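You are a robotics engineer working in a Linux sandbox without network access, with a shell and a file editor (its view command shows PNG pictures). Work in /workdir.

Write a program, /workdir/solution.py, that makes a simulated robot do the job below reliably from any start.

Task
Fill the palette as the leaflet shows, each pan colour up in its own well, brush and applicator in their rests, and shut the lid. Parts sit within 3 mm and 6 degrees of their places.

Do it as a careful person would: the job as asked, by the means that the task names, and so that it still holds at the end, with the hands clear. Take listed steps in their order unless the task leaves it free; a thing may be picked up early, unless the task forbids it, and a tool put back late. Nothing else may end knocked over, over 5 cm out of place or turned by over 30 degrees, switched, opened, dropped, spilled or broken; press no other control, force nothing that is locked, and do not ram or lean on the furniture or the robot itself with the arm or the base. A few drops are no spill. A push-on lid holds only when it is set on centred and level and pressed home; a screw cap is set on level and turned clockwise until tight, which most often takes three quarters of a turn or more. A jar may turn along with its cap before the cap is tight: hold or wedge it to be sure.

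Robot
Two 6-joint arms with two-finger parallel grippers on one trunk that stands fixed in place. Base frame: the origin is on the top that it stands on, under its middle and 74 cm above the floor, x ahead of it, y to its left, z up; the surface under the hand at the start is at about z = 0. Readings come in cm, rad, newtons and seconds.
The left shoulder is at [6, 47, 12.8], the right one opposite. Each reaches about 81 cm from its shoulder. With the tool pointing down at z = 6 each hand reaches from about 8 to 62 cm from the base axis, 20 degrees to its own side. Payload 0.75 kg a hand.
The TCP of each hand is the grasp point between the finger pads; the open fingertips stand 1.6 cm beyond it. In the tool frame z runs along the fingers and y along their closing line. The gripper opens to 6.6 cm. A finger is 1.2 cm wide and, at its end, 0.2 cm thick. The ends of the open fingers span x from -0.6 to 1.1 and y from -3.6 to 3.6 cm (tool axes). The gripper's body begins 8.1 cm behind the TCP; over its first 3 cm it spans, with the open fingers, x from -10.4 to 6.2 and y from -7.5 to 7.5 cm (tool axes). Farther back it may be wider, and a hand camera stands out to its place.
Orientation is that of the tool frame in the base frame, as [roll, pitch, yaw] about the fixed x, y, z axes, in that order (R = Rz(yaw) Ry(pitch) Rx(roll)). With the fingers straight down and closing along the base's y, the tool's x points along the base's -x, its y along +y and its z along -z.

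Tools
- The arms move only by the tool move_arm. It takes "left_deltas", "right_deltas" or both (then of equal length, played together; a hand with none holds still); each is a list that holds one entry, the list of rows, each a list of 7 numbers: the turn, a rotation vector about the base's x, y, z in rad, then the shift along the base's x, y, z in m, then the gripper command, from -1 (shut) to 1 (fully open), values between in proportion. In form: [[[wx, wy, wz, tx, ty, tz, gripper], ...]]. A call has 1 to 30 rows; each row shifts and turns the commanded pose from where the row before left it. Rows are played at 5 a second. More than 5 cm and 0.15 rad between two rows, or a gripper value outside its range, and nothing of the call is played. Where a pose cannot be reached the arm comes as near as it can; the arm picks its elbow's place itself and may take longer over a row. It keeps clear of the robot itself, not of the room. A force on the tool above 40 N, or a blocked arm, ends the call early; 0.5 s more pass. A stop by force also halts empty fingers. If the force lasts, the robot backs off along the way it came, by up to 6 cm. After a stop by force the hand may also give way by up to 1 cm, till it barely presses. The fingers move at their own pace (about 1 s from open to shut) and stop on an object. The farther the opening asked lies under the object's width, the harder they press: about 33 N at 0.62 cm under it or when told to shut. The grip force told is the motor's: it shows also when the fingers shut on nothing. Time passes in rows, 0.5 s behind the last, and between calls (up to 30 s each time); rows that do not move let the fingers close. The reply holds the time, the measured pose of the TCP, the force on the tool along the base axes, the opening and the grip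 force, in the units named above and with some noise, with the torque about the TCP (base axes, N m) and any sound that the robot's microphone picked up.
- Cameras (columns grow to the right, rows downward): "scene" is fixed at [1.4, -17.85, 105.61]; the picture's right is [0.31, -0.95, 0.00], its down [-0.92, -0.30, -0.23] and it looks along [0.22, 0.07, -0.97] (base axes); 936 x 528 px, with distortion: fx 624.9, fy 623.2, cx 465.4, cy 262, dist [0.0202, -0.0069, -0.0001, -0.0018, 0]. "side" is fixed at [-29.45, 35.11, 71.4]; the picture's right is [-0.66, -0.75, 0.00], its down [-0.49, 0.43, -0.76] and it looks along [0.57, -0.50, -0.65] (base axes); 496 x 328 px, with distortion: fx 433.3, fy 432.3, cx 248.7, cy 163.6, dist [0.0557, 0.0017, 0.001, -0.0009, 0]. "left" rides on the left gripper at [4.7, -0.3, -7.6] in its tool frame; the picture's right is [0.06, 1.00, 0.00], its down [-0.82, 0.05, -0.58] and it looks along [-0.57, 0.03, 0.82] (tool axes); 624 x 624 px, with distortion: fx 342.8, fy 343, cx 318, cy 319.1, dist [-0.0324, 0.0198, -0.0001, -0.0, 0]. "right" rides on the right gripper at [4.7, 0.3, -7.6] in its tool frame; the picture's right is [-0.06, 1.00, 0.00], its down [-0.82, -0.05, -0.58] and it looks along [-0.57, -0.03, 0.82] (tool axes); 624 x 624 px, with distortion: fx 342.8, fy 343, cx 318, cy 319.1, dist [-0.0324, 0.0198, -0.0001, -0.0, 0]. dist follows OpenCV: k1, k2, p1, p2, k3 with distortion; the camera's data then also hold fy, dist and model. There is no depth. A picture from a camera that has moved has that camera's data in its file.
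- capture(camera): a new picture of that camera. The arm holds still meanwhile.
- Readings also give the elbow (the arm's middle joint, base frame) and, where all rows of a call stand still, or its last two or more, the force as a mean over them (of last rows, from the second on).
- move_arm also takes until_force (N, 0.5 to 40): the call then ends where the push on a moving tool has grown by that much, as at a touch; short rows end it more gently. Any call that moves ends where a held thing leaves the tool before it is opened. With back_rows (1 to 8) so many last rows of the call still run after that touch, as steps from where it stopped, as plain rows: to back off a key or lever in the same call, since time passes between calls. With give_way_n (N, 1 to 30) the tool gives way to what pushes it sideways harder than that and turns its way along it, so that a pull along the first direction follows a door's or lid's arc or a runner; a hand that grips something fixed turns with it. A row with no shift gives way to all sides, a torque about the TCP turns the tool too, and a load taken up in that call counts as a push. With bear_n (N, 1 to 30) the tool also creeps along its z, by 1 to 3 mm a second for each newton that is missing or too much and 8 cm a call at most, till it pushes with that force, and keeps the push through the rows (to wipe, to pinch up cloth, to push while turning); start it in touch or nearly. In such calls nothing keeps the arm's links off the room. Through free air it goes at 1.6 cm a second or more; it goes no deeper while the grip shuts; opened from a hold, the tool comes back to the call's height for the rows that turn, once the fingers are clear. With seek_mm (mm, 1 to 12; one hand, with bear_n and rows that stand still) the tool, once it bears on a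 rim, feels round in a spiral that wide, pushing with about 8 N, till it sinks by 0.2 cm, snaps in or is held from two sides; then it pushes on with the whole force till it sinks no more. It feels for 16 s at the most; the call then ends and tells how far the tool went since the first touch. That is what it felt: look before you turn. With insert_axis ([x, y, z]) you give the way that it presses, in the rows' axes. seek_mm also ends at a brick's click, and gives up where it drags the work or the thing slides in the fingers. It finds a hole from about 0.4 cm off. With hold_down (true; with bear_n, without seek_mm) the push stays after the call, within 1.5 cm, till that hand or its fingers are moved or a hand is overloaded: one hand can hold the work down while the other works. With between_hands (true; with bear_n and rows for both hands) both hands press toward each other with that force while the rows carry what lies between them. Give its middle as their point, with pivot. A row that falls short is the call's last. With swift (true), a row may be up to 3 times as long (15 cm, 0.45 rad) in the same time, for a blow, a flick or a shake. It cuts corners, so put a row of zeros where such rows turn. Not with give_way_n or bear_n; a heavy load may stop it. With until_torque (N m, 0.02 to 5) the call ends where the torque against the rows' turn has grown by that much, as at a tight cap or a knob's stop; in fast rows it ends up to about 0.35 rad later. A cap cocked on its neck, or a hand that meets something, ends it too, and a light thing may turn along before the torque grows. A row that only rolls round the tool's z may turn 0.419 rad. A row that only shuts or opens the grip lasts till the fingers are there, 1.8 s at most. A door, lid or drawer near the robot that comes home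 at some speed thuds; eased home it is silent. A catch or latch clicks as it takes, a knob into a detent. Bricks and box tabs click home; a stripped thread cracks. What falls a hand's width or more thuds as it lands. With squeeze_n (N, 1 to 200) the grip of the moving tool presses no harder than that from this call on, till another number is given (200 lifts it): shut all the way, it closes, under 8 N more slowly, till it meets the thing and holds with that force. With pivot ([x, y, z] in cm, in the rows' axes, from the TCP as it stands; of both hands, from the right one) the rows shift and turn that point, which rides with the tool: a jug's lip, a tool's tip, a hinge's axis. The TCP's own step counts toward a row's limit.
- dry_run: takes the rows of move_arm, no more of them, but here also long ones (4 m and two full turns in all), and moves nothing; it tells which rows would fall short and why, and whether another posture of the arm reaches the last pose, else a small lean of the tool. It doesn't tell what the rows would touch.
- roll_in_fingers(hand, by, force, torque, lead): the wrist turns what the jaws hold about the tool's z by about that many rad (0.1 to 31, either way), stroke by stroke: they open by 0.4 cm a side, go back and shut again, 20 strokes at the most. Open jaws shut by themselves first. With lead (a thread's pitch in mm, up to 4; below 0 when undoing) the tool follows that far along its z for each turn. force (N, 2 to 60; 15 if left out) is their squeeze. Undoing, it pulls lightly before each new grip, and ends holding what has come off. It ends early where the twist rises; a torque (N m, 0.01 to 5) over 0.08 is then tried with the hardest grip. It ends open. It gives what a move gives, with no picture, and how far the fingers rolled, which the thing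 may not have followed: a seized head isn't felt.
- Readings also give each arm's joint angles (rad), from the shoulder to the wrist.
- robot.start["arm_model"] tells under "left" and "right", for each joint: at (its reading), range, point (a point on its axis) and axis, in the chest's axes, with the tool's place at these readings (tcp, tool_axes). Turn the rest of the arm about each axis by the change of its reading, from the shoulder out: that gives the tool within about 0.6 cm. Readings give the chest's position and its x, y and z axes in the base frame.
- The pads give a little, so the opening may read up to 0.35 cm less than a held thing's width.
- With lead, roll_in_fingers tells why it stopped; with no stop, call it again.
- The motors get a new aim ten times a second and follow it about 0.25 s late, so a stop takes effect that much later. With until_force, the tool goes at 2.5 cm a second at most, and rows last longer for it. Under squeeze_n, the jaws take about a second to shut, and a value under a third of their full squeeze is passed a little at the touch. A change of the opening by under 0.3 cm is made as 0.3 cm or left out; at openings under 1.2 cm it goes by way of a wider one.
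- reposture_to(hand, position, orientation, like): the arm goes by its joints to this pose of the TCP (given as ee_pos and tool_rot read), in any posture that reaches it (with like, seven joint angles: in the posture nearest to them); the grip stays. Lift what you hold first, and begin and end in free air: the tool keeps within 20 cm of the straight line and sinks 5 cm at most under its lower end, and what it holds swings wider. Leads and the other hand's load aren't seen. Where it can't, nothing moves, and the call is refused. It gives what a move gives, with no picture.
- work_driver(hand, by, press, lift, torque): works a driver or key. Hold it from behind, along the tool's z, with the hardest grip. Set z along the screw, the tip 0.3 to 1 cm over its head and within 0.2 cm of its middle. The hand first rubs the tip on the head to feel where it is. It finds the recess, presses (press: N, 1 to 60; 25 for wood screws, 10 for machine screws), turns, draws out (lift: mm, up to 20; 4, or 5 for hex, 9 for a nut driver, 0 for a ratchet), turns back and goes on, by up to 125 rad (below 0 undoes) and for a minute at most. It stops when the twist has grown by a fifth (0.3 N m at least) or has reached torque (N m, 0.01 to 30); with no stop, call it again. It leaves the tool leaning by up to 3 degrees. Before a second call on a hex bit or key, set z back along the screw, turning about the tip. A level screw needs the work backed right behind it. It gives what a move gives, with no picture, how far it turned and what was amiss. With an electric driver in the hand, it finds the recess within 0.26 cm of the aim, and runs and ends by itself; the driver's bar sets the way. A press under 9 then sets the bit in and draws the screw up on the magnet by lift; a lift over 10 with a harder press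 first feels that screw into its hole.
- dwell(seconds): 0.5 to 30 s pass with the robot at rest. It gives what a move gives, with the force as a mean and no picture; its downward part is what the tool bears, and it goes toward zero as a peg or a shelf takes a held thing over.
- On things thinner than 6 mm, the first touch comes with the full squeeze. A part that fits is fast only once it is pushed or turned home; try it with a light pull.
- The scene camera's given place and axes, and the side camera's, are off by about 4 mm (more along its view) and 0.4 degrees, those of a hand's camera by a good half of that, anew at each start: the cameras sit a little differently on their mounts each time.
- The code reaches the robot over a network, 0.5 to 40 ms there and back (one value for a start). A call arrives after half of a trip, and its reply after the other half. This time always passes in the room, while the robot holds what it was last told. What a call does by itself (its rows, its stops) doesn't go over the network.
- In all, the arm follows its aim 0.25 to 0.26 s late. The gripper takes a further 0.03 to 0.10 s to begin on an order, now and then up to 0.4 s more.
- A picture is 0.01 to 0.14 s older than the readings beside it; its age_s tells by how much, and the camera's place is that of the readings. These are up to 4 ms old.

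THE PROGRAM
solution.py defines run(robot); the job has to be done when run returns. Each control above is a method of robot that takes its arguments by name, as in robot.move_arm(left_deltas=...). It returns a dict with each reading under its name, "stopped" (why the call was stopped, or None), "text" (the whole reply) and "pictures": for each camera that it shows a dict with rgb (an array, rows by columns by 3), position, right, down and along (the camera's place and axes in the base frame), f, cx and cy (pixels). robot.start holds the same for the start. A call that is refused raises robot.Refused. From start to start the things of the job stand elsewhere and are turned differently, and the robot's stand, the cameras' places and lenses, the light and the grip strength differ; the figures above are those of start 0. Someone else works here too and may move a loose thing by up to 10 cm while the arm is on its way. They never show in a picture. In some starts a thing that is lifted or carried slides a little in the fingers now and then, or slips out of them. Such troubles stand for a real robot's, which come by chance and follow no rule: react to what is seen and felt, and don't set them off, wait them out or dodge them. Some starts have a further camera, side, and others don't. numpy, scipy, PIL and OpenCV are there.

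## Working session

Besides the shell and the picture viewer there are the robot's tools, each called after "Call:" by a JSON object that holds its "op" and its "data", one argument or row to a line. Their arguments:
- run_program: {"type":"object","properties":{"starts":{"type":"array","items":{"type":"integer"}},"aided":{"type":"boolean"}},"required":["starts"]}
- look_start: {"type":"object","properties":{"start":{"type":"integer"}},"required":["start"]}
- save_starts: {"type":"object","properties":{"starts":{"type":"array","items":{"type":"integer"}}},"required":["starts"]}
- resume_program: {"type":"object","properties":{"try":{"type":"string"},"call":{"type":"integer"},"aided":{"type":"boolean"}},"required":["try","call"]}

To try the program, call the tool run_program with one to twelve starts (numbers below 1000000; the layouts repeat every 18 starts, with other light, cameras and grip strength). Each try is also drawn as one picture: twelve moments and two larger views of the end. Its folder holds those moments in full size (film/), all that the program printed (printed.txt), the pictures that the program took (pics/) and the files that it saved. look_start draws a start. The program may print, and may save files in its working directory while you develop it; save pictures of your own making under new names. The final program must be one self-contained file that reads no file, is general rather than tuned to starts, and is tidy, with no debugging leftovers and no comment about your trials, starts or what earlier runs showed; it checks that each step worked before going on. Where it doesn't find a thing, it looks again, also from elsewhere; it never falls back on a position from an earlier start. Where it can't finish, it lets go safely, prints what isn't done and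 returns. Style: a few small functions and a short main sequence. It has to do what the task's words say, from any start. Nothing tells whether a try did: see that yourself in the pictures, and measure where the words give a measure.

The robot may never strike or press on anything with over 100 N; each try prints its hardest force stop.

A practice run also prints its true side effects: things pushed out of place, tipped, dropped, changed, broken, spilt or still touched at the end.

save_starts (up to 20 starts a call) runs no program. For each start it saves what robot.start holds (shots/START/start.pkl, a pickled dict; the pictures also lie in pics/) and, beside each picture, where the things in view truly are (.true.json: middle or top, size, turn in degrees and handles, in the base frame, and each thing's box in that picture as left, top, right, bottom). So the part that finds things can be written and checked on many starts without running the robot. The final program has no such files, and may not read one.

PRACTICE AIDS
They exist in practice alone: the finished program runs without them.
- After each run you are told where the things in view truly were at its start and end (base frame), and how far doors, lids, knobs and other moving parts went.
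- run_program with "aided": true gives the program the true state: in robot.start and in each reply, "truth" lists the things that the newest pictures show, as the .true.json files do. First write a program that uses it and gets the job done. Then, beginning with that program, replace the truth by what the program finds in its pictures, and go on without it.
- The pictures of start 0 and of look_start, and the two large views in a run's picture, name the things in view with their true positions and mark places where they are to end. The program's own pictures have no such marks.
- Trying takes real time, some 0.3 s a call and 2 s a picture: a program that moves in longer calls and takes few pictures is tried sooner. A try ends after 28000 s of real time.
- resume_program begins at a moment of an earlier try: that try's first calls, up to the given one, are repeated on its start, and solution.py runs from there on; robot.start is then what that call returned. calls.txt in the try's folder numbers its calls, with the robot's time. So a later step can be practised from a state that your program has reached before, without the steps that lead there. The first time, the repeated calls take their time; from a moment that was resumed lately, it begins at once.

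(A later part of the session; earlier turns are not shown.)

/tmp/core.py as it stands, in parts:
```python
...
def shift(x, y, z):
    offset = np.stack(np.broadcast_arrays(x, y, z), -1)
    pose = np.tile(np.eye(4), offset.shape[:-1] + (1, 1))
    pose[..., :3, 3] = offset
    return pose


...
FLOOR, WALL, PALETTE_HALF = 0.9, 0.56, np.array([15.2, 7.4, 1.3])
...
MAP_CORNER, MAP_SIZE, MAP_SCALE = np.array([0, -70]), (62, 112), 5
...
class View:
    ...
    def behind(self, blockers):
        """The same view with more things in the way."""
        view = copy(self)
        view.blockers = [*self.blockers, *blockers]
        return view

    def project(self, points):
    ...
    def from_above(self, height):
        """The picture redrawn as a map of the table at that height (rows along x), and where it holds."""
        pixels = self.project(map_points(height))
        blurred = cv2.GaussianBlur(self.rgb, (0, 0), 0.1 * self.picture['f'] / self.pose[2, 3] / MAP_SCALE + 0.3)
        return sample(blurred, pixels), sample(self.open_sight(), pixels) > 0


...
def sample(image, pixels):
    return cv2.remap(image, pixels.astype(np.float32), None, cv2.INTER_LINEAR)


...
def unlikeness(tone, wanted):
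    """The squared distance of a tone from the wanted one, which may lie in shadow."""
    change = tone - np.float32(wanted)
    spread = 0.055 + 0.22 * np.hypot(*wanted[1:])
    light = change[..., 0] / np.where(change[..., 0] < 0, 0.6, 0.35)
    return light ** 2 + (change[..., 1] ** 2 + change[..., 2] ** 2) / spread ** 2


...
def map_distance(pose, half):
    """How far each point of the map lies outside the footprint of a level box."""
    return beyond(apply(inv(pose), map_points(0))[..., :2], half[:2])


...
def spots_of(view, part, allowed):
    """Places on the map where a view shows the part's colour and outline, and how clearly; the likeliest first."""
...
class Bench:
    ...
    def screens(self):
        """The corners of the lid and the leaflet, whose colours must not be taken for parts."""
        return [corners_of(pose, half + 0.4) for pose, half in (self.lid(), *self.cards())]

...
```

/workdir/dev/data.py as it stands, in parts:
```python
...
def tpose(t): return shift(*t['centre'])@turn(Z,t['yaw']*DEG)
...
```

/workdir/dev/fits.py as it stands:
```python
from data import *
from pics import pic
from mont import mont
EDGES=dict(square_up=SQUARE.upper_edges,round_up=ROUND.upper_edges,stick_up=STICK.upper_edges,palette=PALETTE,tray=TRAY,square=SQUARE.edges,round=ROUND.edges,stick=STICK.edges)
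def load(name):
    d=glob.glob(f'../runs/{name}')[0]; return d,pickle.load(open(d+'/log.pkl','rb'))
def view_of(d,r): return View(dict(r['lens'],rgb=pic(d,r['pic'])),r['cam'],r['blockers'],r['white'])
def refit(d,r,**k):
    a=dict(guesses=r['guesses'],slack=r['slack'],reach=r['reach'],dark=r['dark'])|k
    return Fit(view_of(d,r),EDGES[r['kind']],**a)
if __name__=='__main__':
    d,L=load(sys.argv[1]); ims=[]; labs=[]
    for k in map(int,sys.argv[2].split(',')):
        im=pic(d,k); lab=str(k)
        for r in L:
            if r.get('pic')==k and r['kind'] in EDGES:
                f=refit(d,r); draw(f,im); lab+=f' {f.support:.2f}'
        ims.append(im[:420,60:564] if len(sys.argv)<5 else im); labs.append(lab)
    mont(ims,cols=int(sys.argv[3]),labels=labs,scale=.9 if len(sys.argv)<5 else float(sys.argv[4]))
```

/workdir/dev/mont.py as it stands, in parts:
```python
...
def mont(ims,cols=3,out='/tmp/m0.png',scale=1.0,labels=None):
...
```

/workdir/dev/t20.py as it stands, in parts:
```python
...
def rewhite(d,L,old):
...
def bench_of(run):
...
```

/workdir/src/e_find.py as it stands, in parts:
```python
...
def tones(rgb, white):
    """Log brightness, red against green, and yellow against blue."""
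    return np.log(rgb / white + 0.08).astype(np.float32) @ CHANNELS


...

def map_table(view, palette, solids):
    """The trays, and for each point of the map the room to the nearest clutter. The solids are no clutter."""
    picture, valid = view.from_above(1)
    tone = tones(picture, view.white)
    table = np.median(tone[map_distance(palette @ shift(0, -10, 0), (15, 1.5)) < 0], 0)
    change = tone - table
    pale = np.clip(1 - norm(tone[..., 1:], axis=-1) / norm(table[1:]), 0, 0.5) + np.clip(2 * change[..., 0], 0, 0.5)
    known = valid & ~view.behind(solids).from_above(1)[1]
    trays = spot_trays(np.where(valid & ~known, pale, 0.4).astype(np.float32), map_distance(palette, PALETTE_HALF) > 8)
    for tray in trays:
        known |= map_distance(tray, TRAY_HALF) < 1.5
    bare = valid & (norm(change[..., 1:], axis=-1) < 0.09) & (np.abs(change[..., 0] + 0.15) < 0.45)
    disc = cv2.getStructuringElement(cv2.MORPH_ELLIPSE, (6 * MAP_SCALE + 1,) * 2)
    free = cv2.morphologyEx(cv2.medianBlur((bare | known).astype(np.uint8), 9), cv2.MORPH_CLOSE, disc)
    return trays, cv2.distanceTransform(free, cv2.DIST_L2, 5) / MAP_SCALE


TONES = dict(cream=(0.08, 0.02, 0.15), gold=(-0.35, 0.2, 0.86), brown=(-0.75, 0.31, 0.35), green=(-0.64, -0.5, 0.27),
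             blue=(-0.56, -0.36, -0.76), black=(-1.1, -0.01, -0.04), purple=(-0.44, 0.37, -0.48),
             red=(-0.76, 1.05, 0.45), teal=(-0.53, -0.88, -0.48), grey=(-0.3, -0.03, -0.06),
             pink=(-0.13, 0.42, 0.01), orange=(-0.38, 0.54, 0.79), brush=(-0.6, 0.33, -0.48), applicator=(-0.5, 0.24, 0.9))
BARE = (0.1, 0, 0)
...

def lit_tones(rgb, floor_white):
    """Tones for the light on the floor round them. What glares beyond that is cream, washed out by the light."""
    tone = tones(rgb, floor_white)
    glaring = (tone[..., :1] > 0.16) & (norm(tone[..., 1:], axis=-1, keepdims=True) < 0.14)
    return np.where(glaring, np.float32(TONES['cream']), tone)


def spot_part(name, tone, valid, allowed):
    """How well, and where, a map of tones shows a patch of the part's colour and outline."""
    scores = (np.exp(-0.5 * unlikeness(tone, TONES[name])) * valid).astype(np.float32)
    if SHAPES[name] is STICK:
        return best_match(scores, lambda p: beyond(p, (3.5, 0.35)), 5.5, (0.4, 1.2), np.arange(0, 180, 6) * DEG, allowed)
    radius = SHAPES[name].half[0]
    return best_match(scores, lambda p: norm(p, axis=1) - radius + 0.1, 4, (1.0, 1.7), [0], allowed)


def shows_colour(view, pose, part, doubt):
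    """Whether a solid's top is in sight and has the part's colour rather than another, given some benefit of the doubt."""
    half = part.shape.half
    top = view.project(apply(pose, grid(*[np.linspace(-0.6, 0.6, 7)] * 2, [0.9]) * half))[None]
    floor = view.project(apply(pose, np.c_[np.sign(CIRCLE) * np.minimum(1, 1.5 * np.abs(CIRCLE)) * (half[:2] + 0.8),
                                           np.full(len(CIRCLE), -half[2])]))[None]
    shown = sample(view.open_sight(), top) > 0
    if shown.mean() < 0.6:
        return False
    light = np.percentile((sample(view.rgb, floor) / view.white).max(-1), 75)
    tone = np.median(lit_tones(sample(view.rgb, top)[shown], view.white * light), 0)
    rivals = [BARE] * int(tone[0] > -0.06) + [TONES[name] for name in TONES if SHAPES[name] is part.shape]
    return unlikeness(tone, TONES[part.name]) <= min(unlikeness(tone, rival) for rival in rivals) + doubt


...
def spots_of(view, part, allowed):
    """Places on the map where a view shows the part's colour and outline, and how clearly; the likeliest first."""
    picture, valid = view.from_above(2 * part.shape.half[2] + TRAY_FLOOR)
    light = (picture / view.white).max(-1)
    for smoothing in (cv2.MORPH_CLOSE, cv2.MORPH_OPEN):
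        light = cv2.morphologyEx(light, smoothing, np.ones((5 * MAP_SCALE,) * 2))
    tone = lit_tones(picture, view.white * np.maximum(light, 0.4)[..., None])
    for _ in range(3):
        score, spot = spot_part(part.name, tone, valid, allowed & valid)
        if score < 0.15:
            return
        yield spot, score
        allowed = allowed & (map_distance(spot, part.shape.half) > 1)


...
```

```bash
cd /workdir; cat dev/build dev/pd; dev/pd t33.py; ls runs | tail -40
```

```text
#!/bin/bash
cd /workdir; cat src/[a-y]_*.py > solution.py; [ "$1" = final ] || cat src/z_debug.py >> solution.py
python -c "import ast;ast.parse(open('solution.py').read())"; wc -l solution.py
#!/bin/bash
cd /workdir/dev; OMP_NUM_THREADS=1 OPENBLAS_NUM_THREADS=1 PYTHONPATH=/workdir/dev:$PYTHONPATH python "$@"
025_start38 10 0.68 [247. 243. 211.] [246. 242. 227.] [235. 215. 192.] [(23, 0.43), (77, 0.24), (9, 0.23)] False
025_start38 12 1.00 [250. 231. 186.] [243. 225. 202.] [235. 215. 192.] [(23, 0.72), (12, 0.59), (1, 0.57)] True
025_start38 13 0.75 [255. 255. 232.] [255. 254. 254.] [235. 215. 192.] [(15, 0.65), (13, 0.19), (7, 0.19)] False
025_start38 15 0.80 [252. 247. 213.] [251. 244. 229.] [235. 215. 192.] [(22, 0.49), (48, 0.23), (8, 0.22)] False
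025_start38 16 0.55 [235. 232. 201.] [235. 229. 214.] [235. 215. 192.] [(19, 0.72), (14, 0.41), (26, 0.33)] False
025_start38 25 0.75 [255. 255. 224.] [254. 251. 235.] [235. 215. 192.] [(10, 0.64), (1, 0.21), (13, 0.16)] False
025_start38 26 0.84 [245. 237. 199.] [242. 226. 205.] [235. 215. 192.] [(20, 0.77), (13, 0.58), (23, 0.41)] False
025_start38 31 0.80 [246. 242. 210.] [245. 239. 222.] [235. 215. 192.] [(11, 0.51), (5, 0.39), (2, 0.23)] False
025_start38 38 0.80 [255. 255. 223.] [255. 255. 247.] [235. 215. 192.] [(21, 0.51), (8, 0.31), (2, 0.21)] False
025_start38 40 0.77 [255. 255. 220.] [255. 253. 237.] [235. 215. 192.] [(22, 0.47), (78, 0.34), (48, 0.24)] False
025_start46 10 0.80 [255. 246. 188.] [253. 238. 207.] [225. 203. 176.] [(14, 0.84), (12, 0.84), (8, 0.44)] True
023_start12 8 0.91 [219. 224. 201.] [164. 178. 154.] [227. 215. 197.] [(0, 0.93), (8, 0.75), (22, 0.51)] True
025_start39 8 1.00 [221. 194. 153.] [216. 198. 179.] [221. 203. 185.] [(12, 0.79), (0, 0.7), (10, 0.64)] True
025_start39 9 0.93 [254. 236. 192.] [245. 228. 208.] [232. 215. 200.] [(52, 0.74), (2, 0.63), (54, 0.58)] True
019_start2
019_start4
020_start2
020_start7
021_start2
021_start3
022_start3
022_start4
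022_start5
023_start10
023_start11
023_start12
023_start13
023_start6
023_start9
024_start11
024_start12
024_start13
024_start14
024_start16
024_start17
024_start3
024_start8
025_start36
025_start37
025_start38
025_start39
025_start40
025_start41
025_start42
025_start43
025_start45
025_start46
025_start47
025_start51
026_start36
026_start38
026_start45
026_start46
026_start47
```

```bash
cd /workdir; cat > dev/t34.py <<'EOF'
from t20 import *
ims=[];labs=[]
for run,ks in (('025_start38',(10,13,16)),('025_start46',(10,)),('023_start12',(8,)),('025_start39',(9,))):
    d,L,b,rs,T=bench_of(run)
    for r in rs:
        if r['pic'] in ks:
            v=view_of(d,r); v.white=rewhite(d,L,r['white']); P=tpose(T['cream'])
            im=v.picture['rgb'].copy()
            u,w=v.project(P[None,:3,3])[0].astype(int); cv2.circle(im,(u,w),35,(255,0,0),1)
            for s,c in spots_of(v.behind(b.screens()),b.parts[0],b.room>1):
                u,w=v.project(s[None,:3,3]+(0,0,1.8))[0].astype(int); cv2.circle(im,(u,w),12,(0,0,255),2)
            ims.append(im); labs.append(f"{run[9:]}:{r['pic']}")
mont(ims,cols=3,labels=labs,scale=0.8)
EOF
dev/pd t34.py
```

```text
(no output)
```

View /tmp/m0.png

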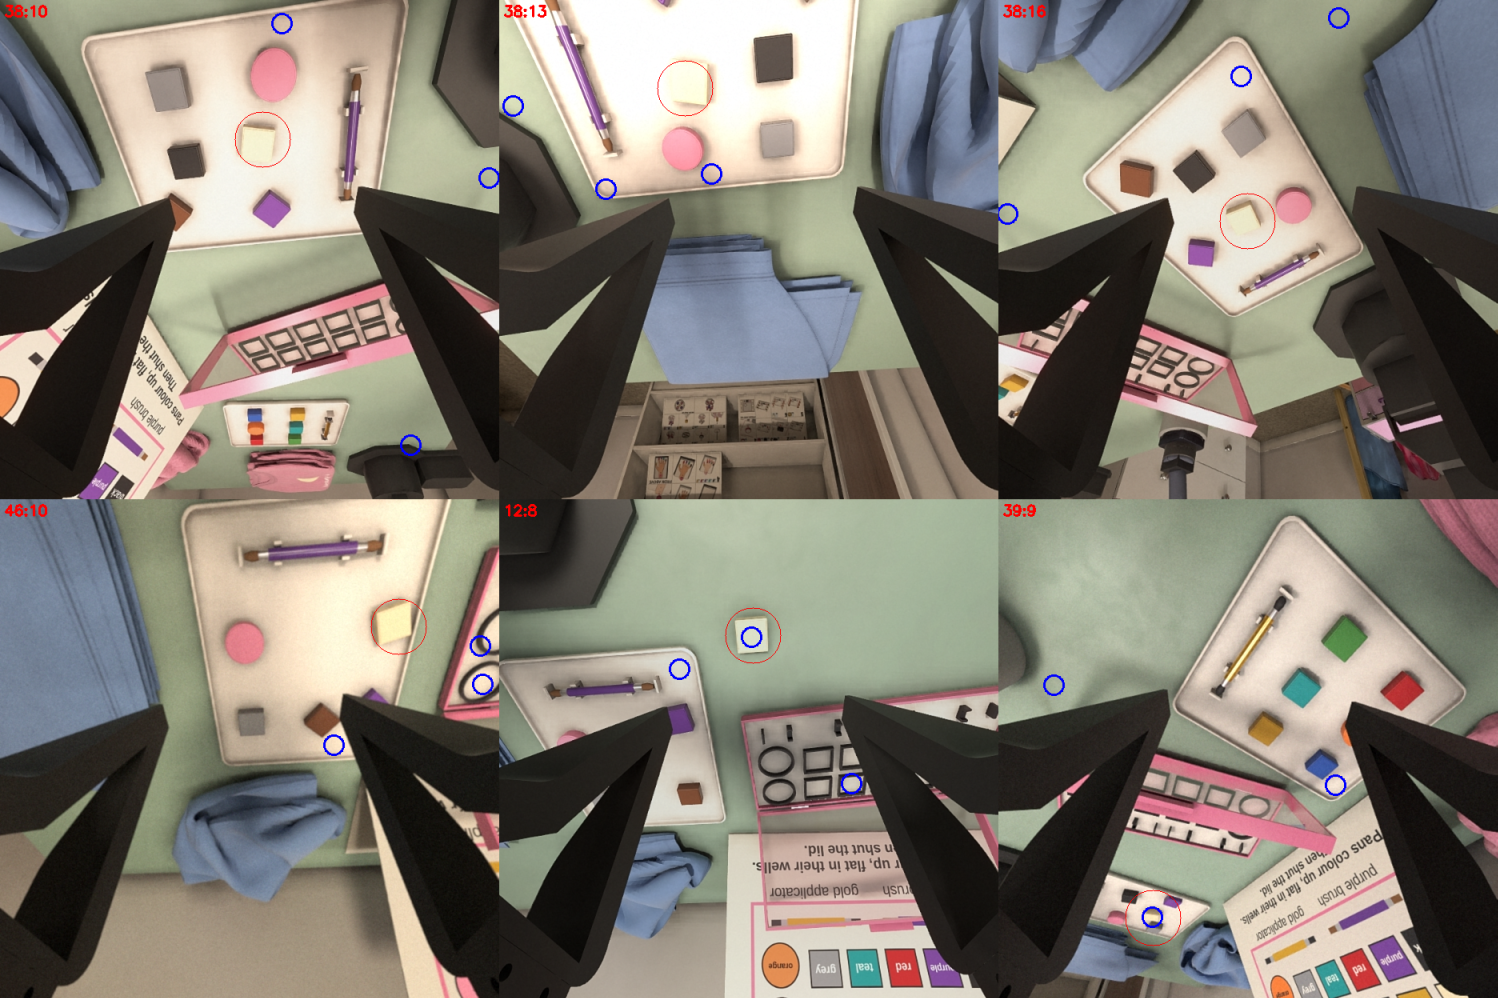

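```bash
cd /workdir; python - <<'EOF'
import re
p='src/e_find.py'; s=open(p).read()
a=s.index('def lit_tones'); b=s.index('def spot_part')
s=s[:a]+'''def lit_tones(rgb, white, floor):
    """Tones for the light on the floor round them.

    Strong light washes pale things out, so they are judged against that floor; what glares beyond it is cream.
    """
    lit, against = tones(rgb, white * np.maximum((floor / white).max(-1, keepdims=True), 0.4)), tones(rgb, floor + 1)
    pale = (np.minimum(against, lit + 0.1)[..., :1] > 0) & (norm(against[..., 1:], axis=-1, keepdims=True) < 0.2)
    glaring = (lit[..., :1] > 0.16) & (norm(lit[..., 1:], axis=-1, keepdims=True) < 0.12)
    return np.where(glaring, np.float32(TONES['cream']), np.where(pale, against, lit))


'''+s[b:]
s=s.replace('''    light = np.percentile((sample(view.rgb, floor) / view.white).max(-1), 75)
    tone = np.median(lit_tones(sample(view.rgb, top)[shown], view.white * light), 0)
''','''    tone = np.median(lit_tones(sample(view.rgb, top)[shown], view.white, np.percentile(sample(view.rgb, floor)[0], 75, 0)), 0)
''')
s=s.replace('''    light = (picture / view.white).max(-1)
    for smoothing in (cv2.MORPH_CLOSE, cv2.MORPH_OPEN):
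        light = cv2.morphologyEx(light, smoothing, np.ones((5 * MAP_SCALE,) * 2))
    tone = lit_tones(picture, view.white * np.maximum(light, 0.4)[..., None])
    for _ in range(3):
''','''    floor = cv2.morphologyEx(cv2.morphologyEx(picture, cv2.MORPH_CLOSE, disc(5)), cv2.MORPH_OPEN, disc(4))
    tone = lit_tones(picture, view.white, floor)
    for _ in range(4):
''')
s=s.replace('''    disc = cv2.getStructuringElement(cv2.MORPH_ELLIPSE, (6 * MAP_SCALE + 1,) * 2)
''','').replace("cv2.MORPH_CLOSE, disc)\n","cv2.MORPH_CLOSE, disc(6))\n")
s=s.replace('''def map_table(''','''def disc(width):
    return cv2.getStructuringElement(cv2.MORPH_ELLIPSE, (width * MAP_SCALE + 1,) * 2)


def map_table(''')
s=s.replace("cream=(0.08, 0.02, 0.15)","cream=(0.08, 0.0, 0.12)")
open(p,'w').write(s)
EOF
cat dev/base.py dev/fits.py | head -60; dev/pd t33.py
```

```text
import time, pickle
import numpy as np, cv2
from scipy.spatial.transform import Rotation as Rot
np.set_printoptions(precision=2, suppress=True, linewidth=200)
DOWN = np.diag([-1., 1., -1.])
def rz(a): return Rot.from_euler('z', a, degrees=True).as_matrix()
def ry(a): return Rot.from_euler('y', a, degrees=True).as_matrix()
def rx(a): return Rot.from_euler('x', a, degrees=True).as_matrix()
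class R_:
    def __init__(s, robot):
        s.robot = robot; s.moves = []; s.last = robot.start; s.log = []
        s.cmd = {h: s.pose(h) for h in ('left', 'right')}
        s.grip = {'left': 1., 'right': 1.}
    def pose(s, h):
        return np.array(s.last[h + '_ee_pos']), Rot.from_euler('xyz', s.last[h + '_tool_rot']).as_matrix()
    def go(s, h, p, R, g=None, step=3., hold=0, **kw):
        p0, R0 = s.cmd[h]; p = np.array(p, float)
        if g is not None: s.grip[h] = g
        w = Rot.from_matrix(R @ R0.T).as_rotvec(); d = p - p0
        n = int(max(1, np.ceil(np.linalg.norm(d) / step), np.ceil(np.linalg.norm(w) / .13)))
        rows = [list(w / n) + list(d / n / 100) + [s.grip[h]]] * n + [[0.] * 6 + [s.grip[h]]] * hold
        t = time.time()
        for i in range(0, len(rows), 30):
            s.last = s.robot.move_arm(**{h + '_deltas': [rows[i:i + 30]]}, **kw)
        s.cmd[h] = (p, R)
        pm, Rm = s.pose(h)
        s.moves.append((h, p, R, s.grip[h], hold, {k: v for k, v in s.last.items() if k not in ('pictures','truth')}))
        print(h, 'cmd', p, 'err', pm - p, 'rot', np.degrees(Rot.from_matrix(Rm @ R.T).as_rotvec()), 'F', s.last[h + '_wrist_force'], 'gap', s.last[h+'_finger_gap'], s.last['stopped'], 't', s.last['time_s'], 'real %.1f' % (time.time() - t), list(s.last.get('pictures', {})))
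    def snap(s, cam, tag=''):
        t = time.time()
        r = s.robot.capture(camera=cam)
        rec = {k: v for k, v in r.items() if k != 'pictures'}
        rec['pic'] = dict(r['pictures'][cam]); rec['cam'] = cam; rec['tag'] = tag
        rec['last'] = {k: v for k, v in s.last.items() if k != 'pictures'}
        s.log.append(rec)
        print('snap', len(s.log) - 1, cam, tag, 'real %.1f' % (time.time() - t))
        return r
    def save(s, name='log.pkl'):
        pickle.dump(s.log, open(name, 'wb')); pickle.dump(s.moves, open('moves.pkl', 'wb'))
from data import *
from pics import pic
from mont import mont
EDGES=dict(square_up=SQUARE.upper_edges,round_up=ROUND.upper_edges,stick_up=STICK.upper_edges,palette=PALETTE,tray=TRAY,square=SQUARE.edges,round=ROUND.edges,stick=STICK.edges)
def load(name):
    d=glob.glob(f'../runs/{name}')[0]; return d,pickle.load(open(d+'/log.pkl','rb'))
def view_of(d,r): return View(dict(r['lens'],rgb=pic(d,r['pic'])),r['cam'],r['blockers'],r['white'])
def refit(d,r,**k):
    a=dict(guesses=r['guesses'],slack=r['slack'],reach=r['reach'],dark=r['dark'])|k
    return Fit(view_of(d,r),EDGES[r['kind']],**a)
if __name__=='__main__':
    d,L=load(sys.argv[1]); ims=[]; labs=[]
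    for k in map(int,sys.argv[2].split(',')):
        im=pic(d,k); lab=str(k)
        for r in L:
            if r.get('pic')==k and r['kind'] in EDGES:
                f=refit(d,r); draw(f,im); lab+=f' {f.support:.2f}'
        ims.append(im[:420,60:564] if len(sys.argv)<5 else im); labs.append(lab)
    mont(ims,cols=int(sys.argv[3]),labels=labs,scale=.9 if len(sys.argv)<5 else float(sys.argv[4]))
025_start38 10 0.68 [247. 243. 211.] [246. 242. 227.] [235. 215. 192.] [(16, 0.61), (18, 0.56), (1, 0.46), (8, 0.29)] True
025_start38 12 1.00 [250. 231. 186.] [243. 225. 202.] [235. 215. 192.] [(22, 0.61), (18, 0.55), (1, 0.52), (23, 0.51)] True
025_start38 13 0.75 [255. 255. 232.] [255. 254. 254.] [235. 215. 192.] [(32, 0.64), (15, 0.6), (27, 0.58), (1, 0.46)] True
025_start38 15 0.80 [252. 247. 213.] [251. 244. 229.] [235. 215. 192.] [(16, 0.6), (17, 0.55), (1, 0.39), (82, 0.31)] True
025_start38 16 0.55 [235. 232. 201.] [235. 229. 214.] [235. 215. 192.] [(20, 0.6), (20, 0.57), (14, 0.45), (14, 0.4)] True
025_start38 25 0.75 [255. 255. 224.] [254. 251. 235.] [235. 215. 192.] [(23, 0.58), (20, 0.47), (19, 0.46), (1, 0.46)] True
025_start38 26 0.84 [245. 237. 199.] [242. 226. 205.] [235. 215. 192.] [(22, 0.71), (21, 0.46), (13, 0.36), (22, 0.34)] True
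025_start38 31 0.80 [246. 242. 210.] [245. 239. 222.] [235. 215. 192.] [(14, 0.52), (23, 0.45), (35, 0.37), (1, 0.34)] True
025_start38 38 0.80 [255. 255. 223.] [255. 255. 247.] [235. 215. 192.] [(21, 0.66), (15, 0.51), (1, 0.5), (13, 0.42)] True
025_start38 40 0.77 [255. 255. 220.] [255. 253. 237.] [235. 215. 192.] [(17, 0.69), (17, 0.6), (1, 0.4), (15, 0.31)] True
025_start46 10 0.80 [255. 246. 188.] [253. 238. 207.] [225. 203. 176.] [(18, 0.69), (13, 0.67), (35, 0.52), (8, 0.52)] True
023_start12 8 0.91 [219. 224. 201.] [164. 178. 154.] [227. 215. 197.] [(0, 0.7), (38, 0.6), (23, 0.44), (29, 0.38)] True
025_start39 8 1.00 [221. 194. 153.] [216. 198. 179.] [221. 203. 185.] [(20, 0.65), (0, 0.6), (24, 0.59), (15, 0.58)] True
025_start39 9 0.93 [254. 236. 192.] [245. 228. 208.] [232. 215. 200.] [(52, 0.62), (2, 0.6), (27, 0.4), (17, 0.35)] True
```

```bash
cd /workdir; cat > dev/t35.py <<'EOF'
from t20 import *
import core
ims=[];labs=[]
keep={}
_sp=core.spot_part
def sp(name,tone,valid,allowed):
    keep['s']=(np.exp(-0.5*unlikeness(tone,TONES[name]))*valid); return _sp(name,tone,valid,allowed)
core.spot_part=sp
for run,ks in (('025_start38',(10,13,16)),('025_start46',(10,))):
    d,L,b,rs,T=bench_of(run)
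    for r in rs:
        if r['pic'] in ks:
            v=view_of(d,r); v.white=rewhite(d,L,r['white']); P=tpose(T['cream']); v=v.behind(b.screens())
            near = (b.room > 1) & (map_distance(v.pose @ shift(0, -8, 25), (0, 0)) < 20)& (map_distance(b.palette, PALETTE_HALF) > 0.5)
            S=list(spots_of(v,b.parts[0],near)); pic_,valid=v.from_above(1.8)
            a=(pic_*valid[...,None]).astype(np.uint8); c=np.dstack([(keep['s']*255).astype(np.uint8)]*3).copy()
            for s,cl in S:
                x,y=((s[:2,3]-MAP_CORNER)*5).astype(int); cv2.circle(c,(int(y),int(x)),12,(255,0,0),1)
            x,y=((P[:2,3]-MAP_CORNER)*5).astype(int); y=max(y,130)
            print([(round(float(norm(s[:2,3]-P[:2,3]))),round(c,2)) for s,c in S])
            ims+= [a[:260,y-130:y+130].copy(),c[:260,y-130:y+130].copy()]; labs+=[f"{run[9:]}:{r['pic']}",'']
mont(ims,cols=4,labels=labs,scale=1.4)
EOF
dev/pd t35.py; cat dev/data.py | head -12
```

```text
[(16, 0.61), (18, 0.56), (1, 0.46), (8, 0.29)]
[(32, 0.64), (15, 0.6), (27, 0.58), (1, 0.46)]
[(20, 0.6), (20, 0.57), (14, 0.45), (14, 0.4)]
[(18, 0.69), (13, 0.67), (35, 0.52), (23, 0.5)]
import pickle, glob, sys, os, subprocess
import numpy as np
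np.set_printoptions(precision=2, suppress=True, linewidth=220)
SQ='cream gold brown green blue black purple red teal grey'.split()
def build():
    src=''.join(open(f).read() for f in sorted(glob.glob('/workdir/src/[a-y]_*.py')))
    open(f'/tmp/core{os.getpid()}','w').write(src); os.replace(f'/tmp/core{os.getpid()}','/tmp/core.py'); sys.path.insert(0,'/tmp')
build()
from core import *
_F=Fit.__init__
def _f(self,view,*a,**k): _F(self,view,*a,**k); self.view=view; self.mask=view.open_sight()
Fit.__init__=_f
```

View /tmp/m0.png

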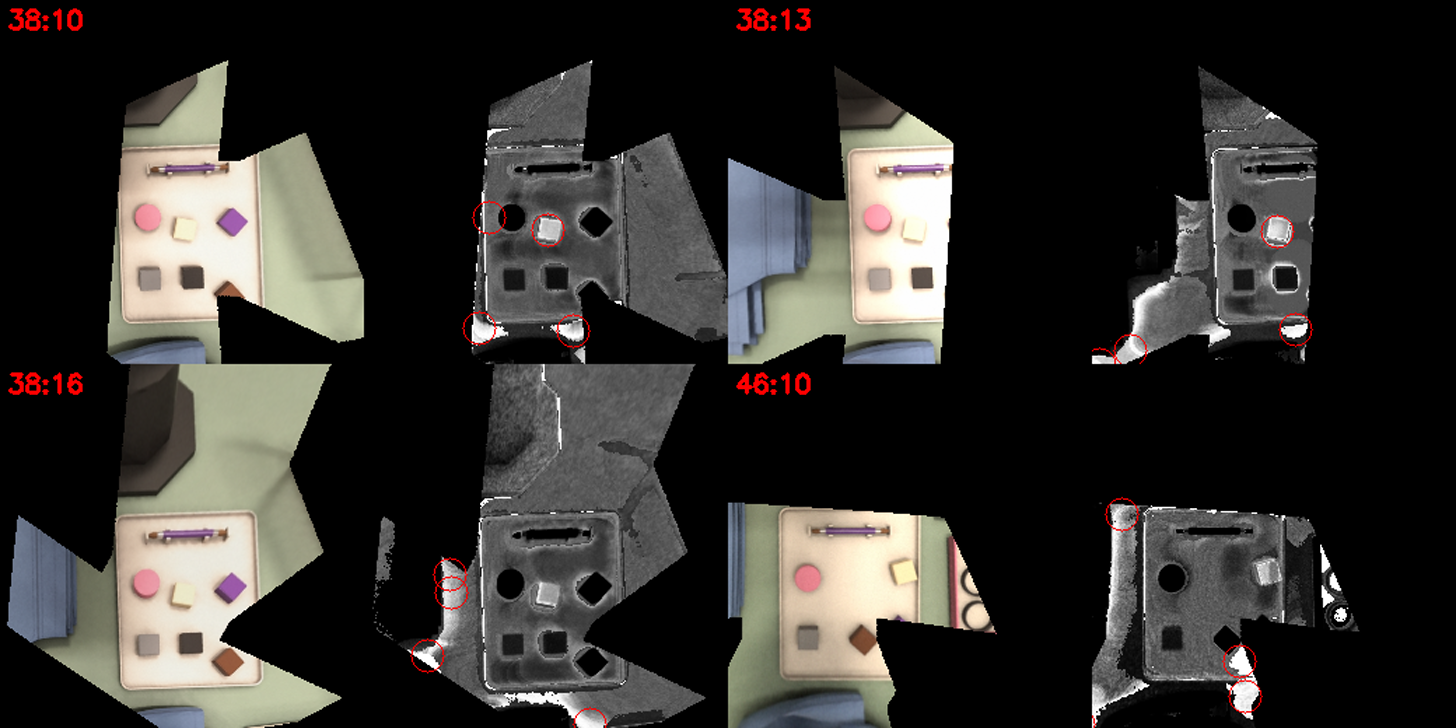

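```bash
cd /workdir; python - <<'EOF'
p='src/e_find.py'; s=open(p).read()
a=s.index('def lit_tones'); b=s.index('def spot_part')
s=s[:a]+'''def lit_tones(rgb, white, floor):
    """Tones for the light on the floor round them.

    Strong light washes pale things out, so they are judged against a white floor; what glares beyond it is cream.
    """
    def dull(tone, limit):
        return norm(tone[..., 1:], axis=-1, keepdims=True) < limit
    lit, against = tones(rgb, white * np.maximum((floor / white).max(-1, keepdims=True), 0.6)), tones(rgb, floor + 1)
    pale = (against[..., :1] > 0) & dull(against, 0.2) & dull(tones(floor, white), 0.15)
    return np.where((lit[..., :1] > 0.16) & dull(lit, 0.12), np.float32(TONES['cream']), np.where(pale, against, lit))


'''+s[b:]
s=s.replace('''    floor = cv2.morphologyEx(cv2.morphologyEx(picture, cv2.MORPH_CLOSE, disc(5)), cv2.MORPH_OPEN, disc(4))
    tone = lit_tones(picture, view.white, floor)
''','''    floor = np.where(valid[..., None], cv2.morphologyEx(picture * valid[..., None], cv2.MORPH_CLOSE, disc(5)), 255)
    tone = lit_tones(picture, view.white, cv2.morphologyEx(floor, cv2.MORPH_OPEN, disc(4)))
''')
open(p,'w').write(s)
EOF
dev/pd t35.py; dev/pd t33.py
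```

```text
[(17, 0.49), (1, 0.46), (16, 0.37), (18, 0.28)]
[(1, 0.5), (32, 0.37), (16, 0.36), (28, 0.35)]
[(20, 0.46), (14, 0.41), (14, 0.4), (19, 0.4)]
[(23, 0.43), (1, 0.41), (24, 0.37), (22, 0.34)]
025_start38 10 0.68 [247. 243. 211.] [246. 242. 227.] [235. 215. 192.] [(17, 0.49), (1, 0.46), (16, 0.37), (48, 0.35)] True
025_start38 12 1.00 [250. 231. 186.] [243. 225. 202.] [235. 215. 192.] [(1, 0.52), (22, 0.42), (18, 0.39), (20, 0.32)] True
025_start38 13 0.75 [255. 255. 232.] [255. 254. 254.] [235. 215. 192.] [(1, 0.5), (35, 0.39), (32, 0.37), (16, 0.36)] False
025_start38 15 0.80 [252. 247. 213.] [251. 244. 229.] [235. 215. 192.] [(1, 0.39), (16, 0.35), (16, 0.32), (18, 0.27)] True
025_start38 16 0.55 [235. 232. 201.] [235. 229. 214.] [235. 215. 192.] [(20, 0.46), (14, 0.41), (14, 0.4), (19, 0.4)] True
025_start38 25 0.75 [255. 255. 224.] [254. 251. 235.] [235. 215. 192.] [(1, 0.45), (23, 0.44), (10, 0.44), (14, 0.39)] True
025_start38 26 0.84 [245. 237. 199.] [242. 226. 205.] [235. 215. 192.] [(13, 0.35), (20, 0.33), (22, 0.3), (35, 0.29)] True
025_start38 31 0.80 [246. 242. 210.] [245. 239. 222.] [235. 215. 192.] [(19, 0.48), (14, 0.46), (23, 0.41), (1, 0.34)] True
025_start38 38 0.80 [255. 255. 223.] [255. 255. 247.] [235. 215. 192.] [(1, 0.51), (21, 0.49), (13, 0.39), (8, 0.36)] True
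025_start38 40 0.77 [255. 255. 220.] [255. 253. 237.] [235. 215. 192.] [(1, 0.4), (16, 0.38), (19, 0.36), (16, 0.35)] True
025_start46 10 0.80 [255. 246. 188.] [253. 238. 207.] [225. 203. 176.] [(12, 0.82), (23, 0.43), (1, 0.41), (24, 0.37)] True
023_start12 8 0.91 [219. 224. 201.] [164. 178. 154.] [227. 215. 197.] [(0, 0.7), (22, 0.45), (12, 0.35), (31, 0.26)] True
025_start39 8 1.00 [221. 194. 153.] [216. 198. 179.] [221. 203. 185.] [(0, 0.6), (15, 0.54), (22, 0.53), (24, 0.44)] True
025_start39 9 0.93 [254. 236. 192.] [245. 228. 208.] [232. 215. 200.] [(2, 0.6), (52, 0.54), (34, 0.42), (27, 0.4)] True
```

View /tmp/m0.png

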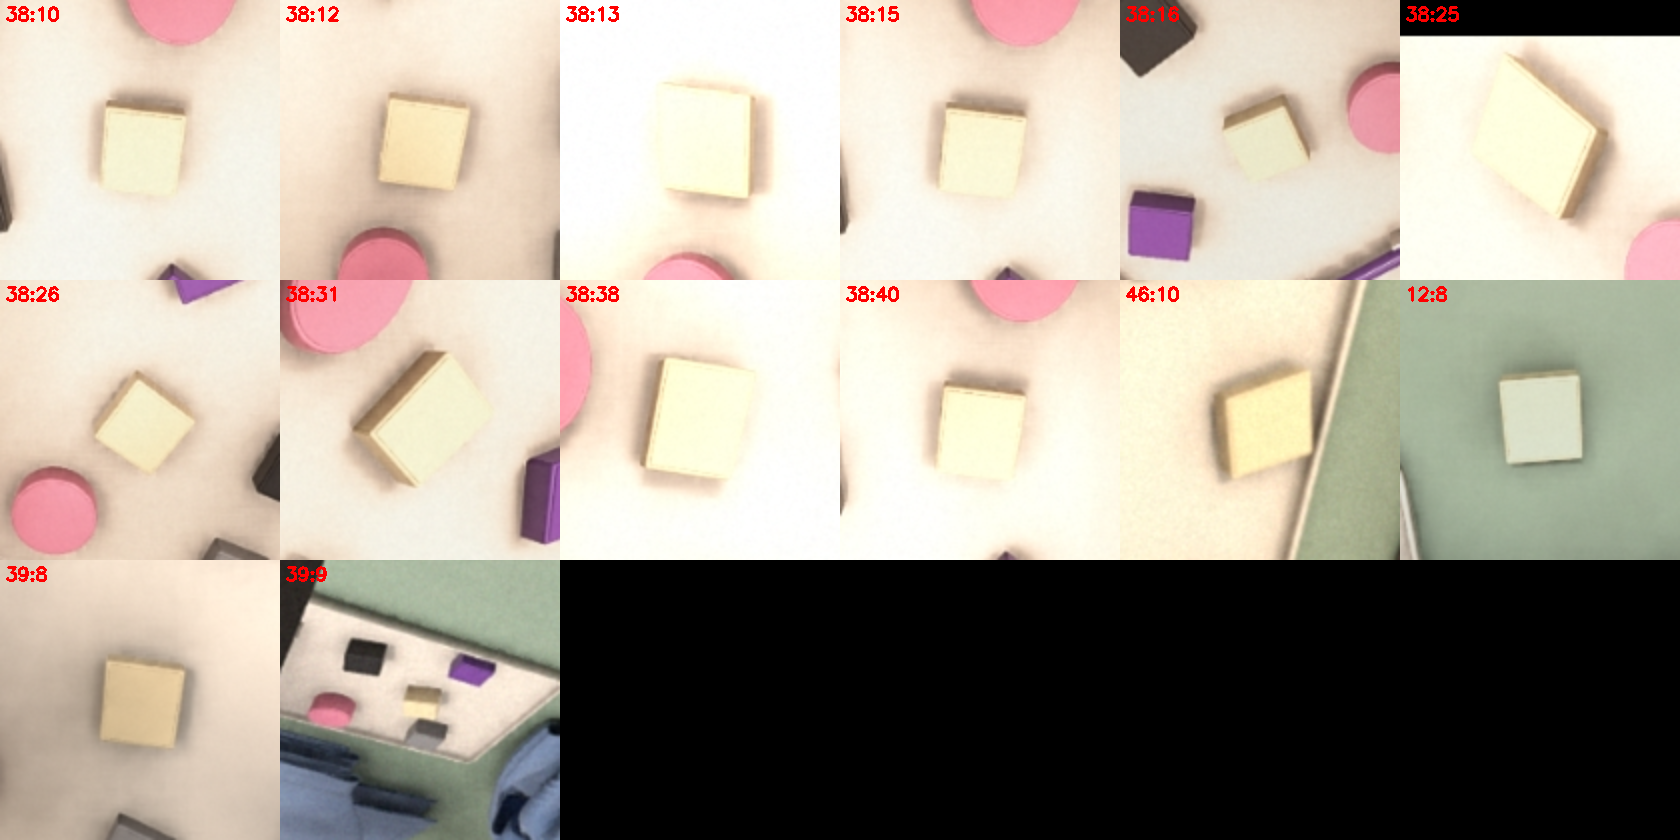

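```bash
cd /workdir; python - <<'EOF'
p='src/e_find.py'; s=open(p).read()
s=s.replace("dull(tones(floor, white), 0.15)","dull(tones(np.minimum(floor, white), white), 0.12)")
s=s.replace('''def spot_part(name, tone, valid, allowed):''','''def spot_part(name, tone, allowed):''')
s=s.replace('''(np.exp(-0.5 * unlikeness(tone, TONES[name])) * valid).astype(np.float32)''','''np.exp(-0.5 * unlikeness(tone, TONES[name])).astype(np.float32)''')
s=s.replace('''    tone = lit_tones(picture, view.white, cv2.morphologyEx(floor, cv2.MORPH_OPEN, disc(4)))
''','''    tone = np.where(valid[..., None], lit_tones(picture, view.white, cv2.morphologyEx(floor, cv2.MORPH_OPEN, disc(4))), BARE)
''')
s=s.replace("spot_part(part.name, tone, valid, allowed & valid)","spot_part(part.name, tone, allowed & valid)")
open(p,'w').write(s)
EOF
dev/pd t33.py; time dev/pd t20.py $(cd runs; ls -d 02[3-6]_*) 2>&1 | cut -c1-330
```

```text
025_start38 10 0.68 [247. 243. 211.] [246. 242. 227.] [235. 215. 192.] [(1, 0.46), (83, 0.27), (81, 0.26), (48, 0.24)] True
025_start38 12 1.00 [250. 231. 186.] [243. 225. 202.] [235. 215. 192.] [(1, 0.52), (13, 0.26), (12, 0.21), (14, 0.2)] True
025_start38 13 0.75 [255. 255. 232.] [255. 254. 254.] [235. 215. 192.] [(1, 0.46), (36, 0.31), (13, 0.28), (7, 0.26)] True
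025_start38 15 0.80 [252. 247. 213.] [251. 244. 229.] [235. 215. 192.] [(1, 0.39), (81, 0.26), (83, 0.26), (79, 0.22)] True
025_start38 16 0.55 [235. 232. 201.] [235. 229. 214.] [235. 215. 192.] [(14, 0.36), (14, 0.33), (1, 0.32), (9, 0.25)] True
025_start38 25 0.75 [255. 255. 224.] [254. 251. 235.] [235. 215. 192.] [(17, 0.45), (1, 0.38), (10, 0.34), (14, 0.29)] True
025_start38 26 0.84 [245. 237. 199.] [242. 226. 205.] [235. 215. 192.] [(35, 0.27), (12, 0.23), (13, 0.23), (36, 0.22)] True
025_start38 31 0.80 [246. 242. 210.] [245. 239. 222.] [235. 215. 192.] [(1, 0.34), (23, 0.29), (14, 0.26), (35, 0.25)] True
025_start38 38 0.80 [255. 255. 223.] [255. 255. 247.] [235. 215. 192.] [(1, 0.51), (9, 0.25), (13, 0.24), (16, 0.24)] True
025_start38 40 0.77 [255. 255. 220.] [255. 253. 237.] [235. 215. 192.] [(1, 0.4), (83, 0.26), (81, 0.26), (6, 0.24)] True
025_start46 10 0.80 [255. 246. 188.] [253. 238. 207.] [225. 203. 176.] [(11, 0.63), (1, 0.41), (8, 0.23), (18, 0.21)] True
023_start12 8 0.91 [219. 224. 201.] [164. 178. 154.] [227. 215. 197.] [(0, 0.89), (23, 0.37), (11, 0.37), (29, 0.25)] True
025_start39 8 1.00 [221. 194. 153.] [216. 198. 179.] [221. 203. 185.] [(0, 0.6), (15, 0.44), (10, 0.35), (10, 0.26)] True
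025_start39 9 0.93 [254. 236. 192.] [245. 228. 208.] [232. 215. 200.] [(2, 0.6), (52, 0.58), (34, 0.33), (8, 0.24)] True
Still running in the background as job /tmp/bash_jobs.1000/0bea341c277c (pid 7928).
```

```bash
cd /workdir; cat dev/x_cock.py; cat /tmp/bash_jobs.1000/0bea341c277c/stdout | tail -n +15
```

```text
RNG = np.random.default_rng()
def insert(bench, part, move):
    arm = move.arm
    arm.reach(approach(bench.palette @ move.goal @ inv(arm.hold))[1:3])
    view = arm.look()
    bench.move_palette(fit_palette(bench, view.behind([sight_load(arm, view)]), FINE))
    a, r = RNG.uniform(0, 6.28), RNG.uniform(0.2, 0.45)
    if part.shape is SQUARE:
        a = RNG.integers(4) * np.pi / 2
    arm.reach(bench.palette @ move.goal @ shift(r * np.cos(a), r * np.sin(a), [0.8, 0.45]) @ inv(arm.hold), 0.15)
    return 0

_cs = check_seat
def check_seat(bench, view, part, height):
    _cs(bench, view, part, height)
    part.seated = True
    bench.move_palette(bench.palette)

def check_filling(bench):
    seen = []
    for k in range(10):
        pts = wells_of(bench)[:12] if k < 4 else wells_of(bench)[[[0, 1, 2, 5, 6, 7], [3, 4, 8, 9, 10, 11]][k % 2]]
        with suppress(Setback):
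            arm, view = look_at(bench, pts, bench.arms, 20 if k < 4 else 13, seen)
            seen.append(arm.tool())
            bench.move_palette(fit_palette(bench, view, ROUGH))
            LOG.append(dict(kind='overview', pic=STATE['pic'], lens={k: v for k, v in view.picture.items() if k != 'rgb'}, cam=view.pose, white=view.white,
                            blockers=view.blockers, truth=STATE['truth'], palette=bench.palette, homes={p.name: p.home for p in bench.parts}))

def shut(bench):
    pass

_B2 = Bench.__init__
def _b2(self, robot):
    _B2(self, robot); self.parts = self.parts[:12]
Bench.__init__ = _b2
```

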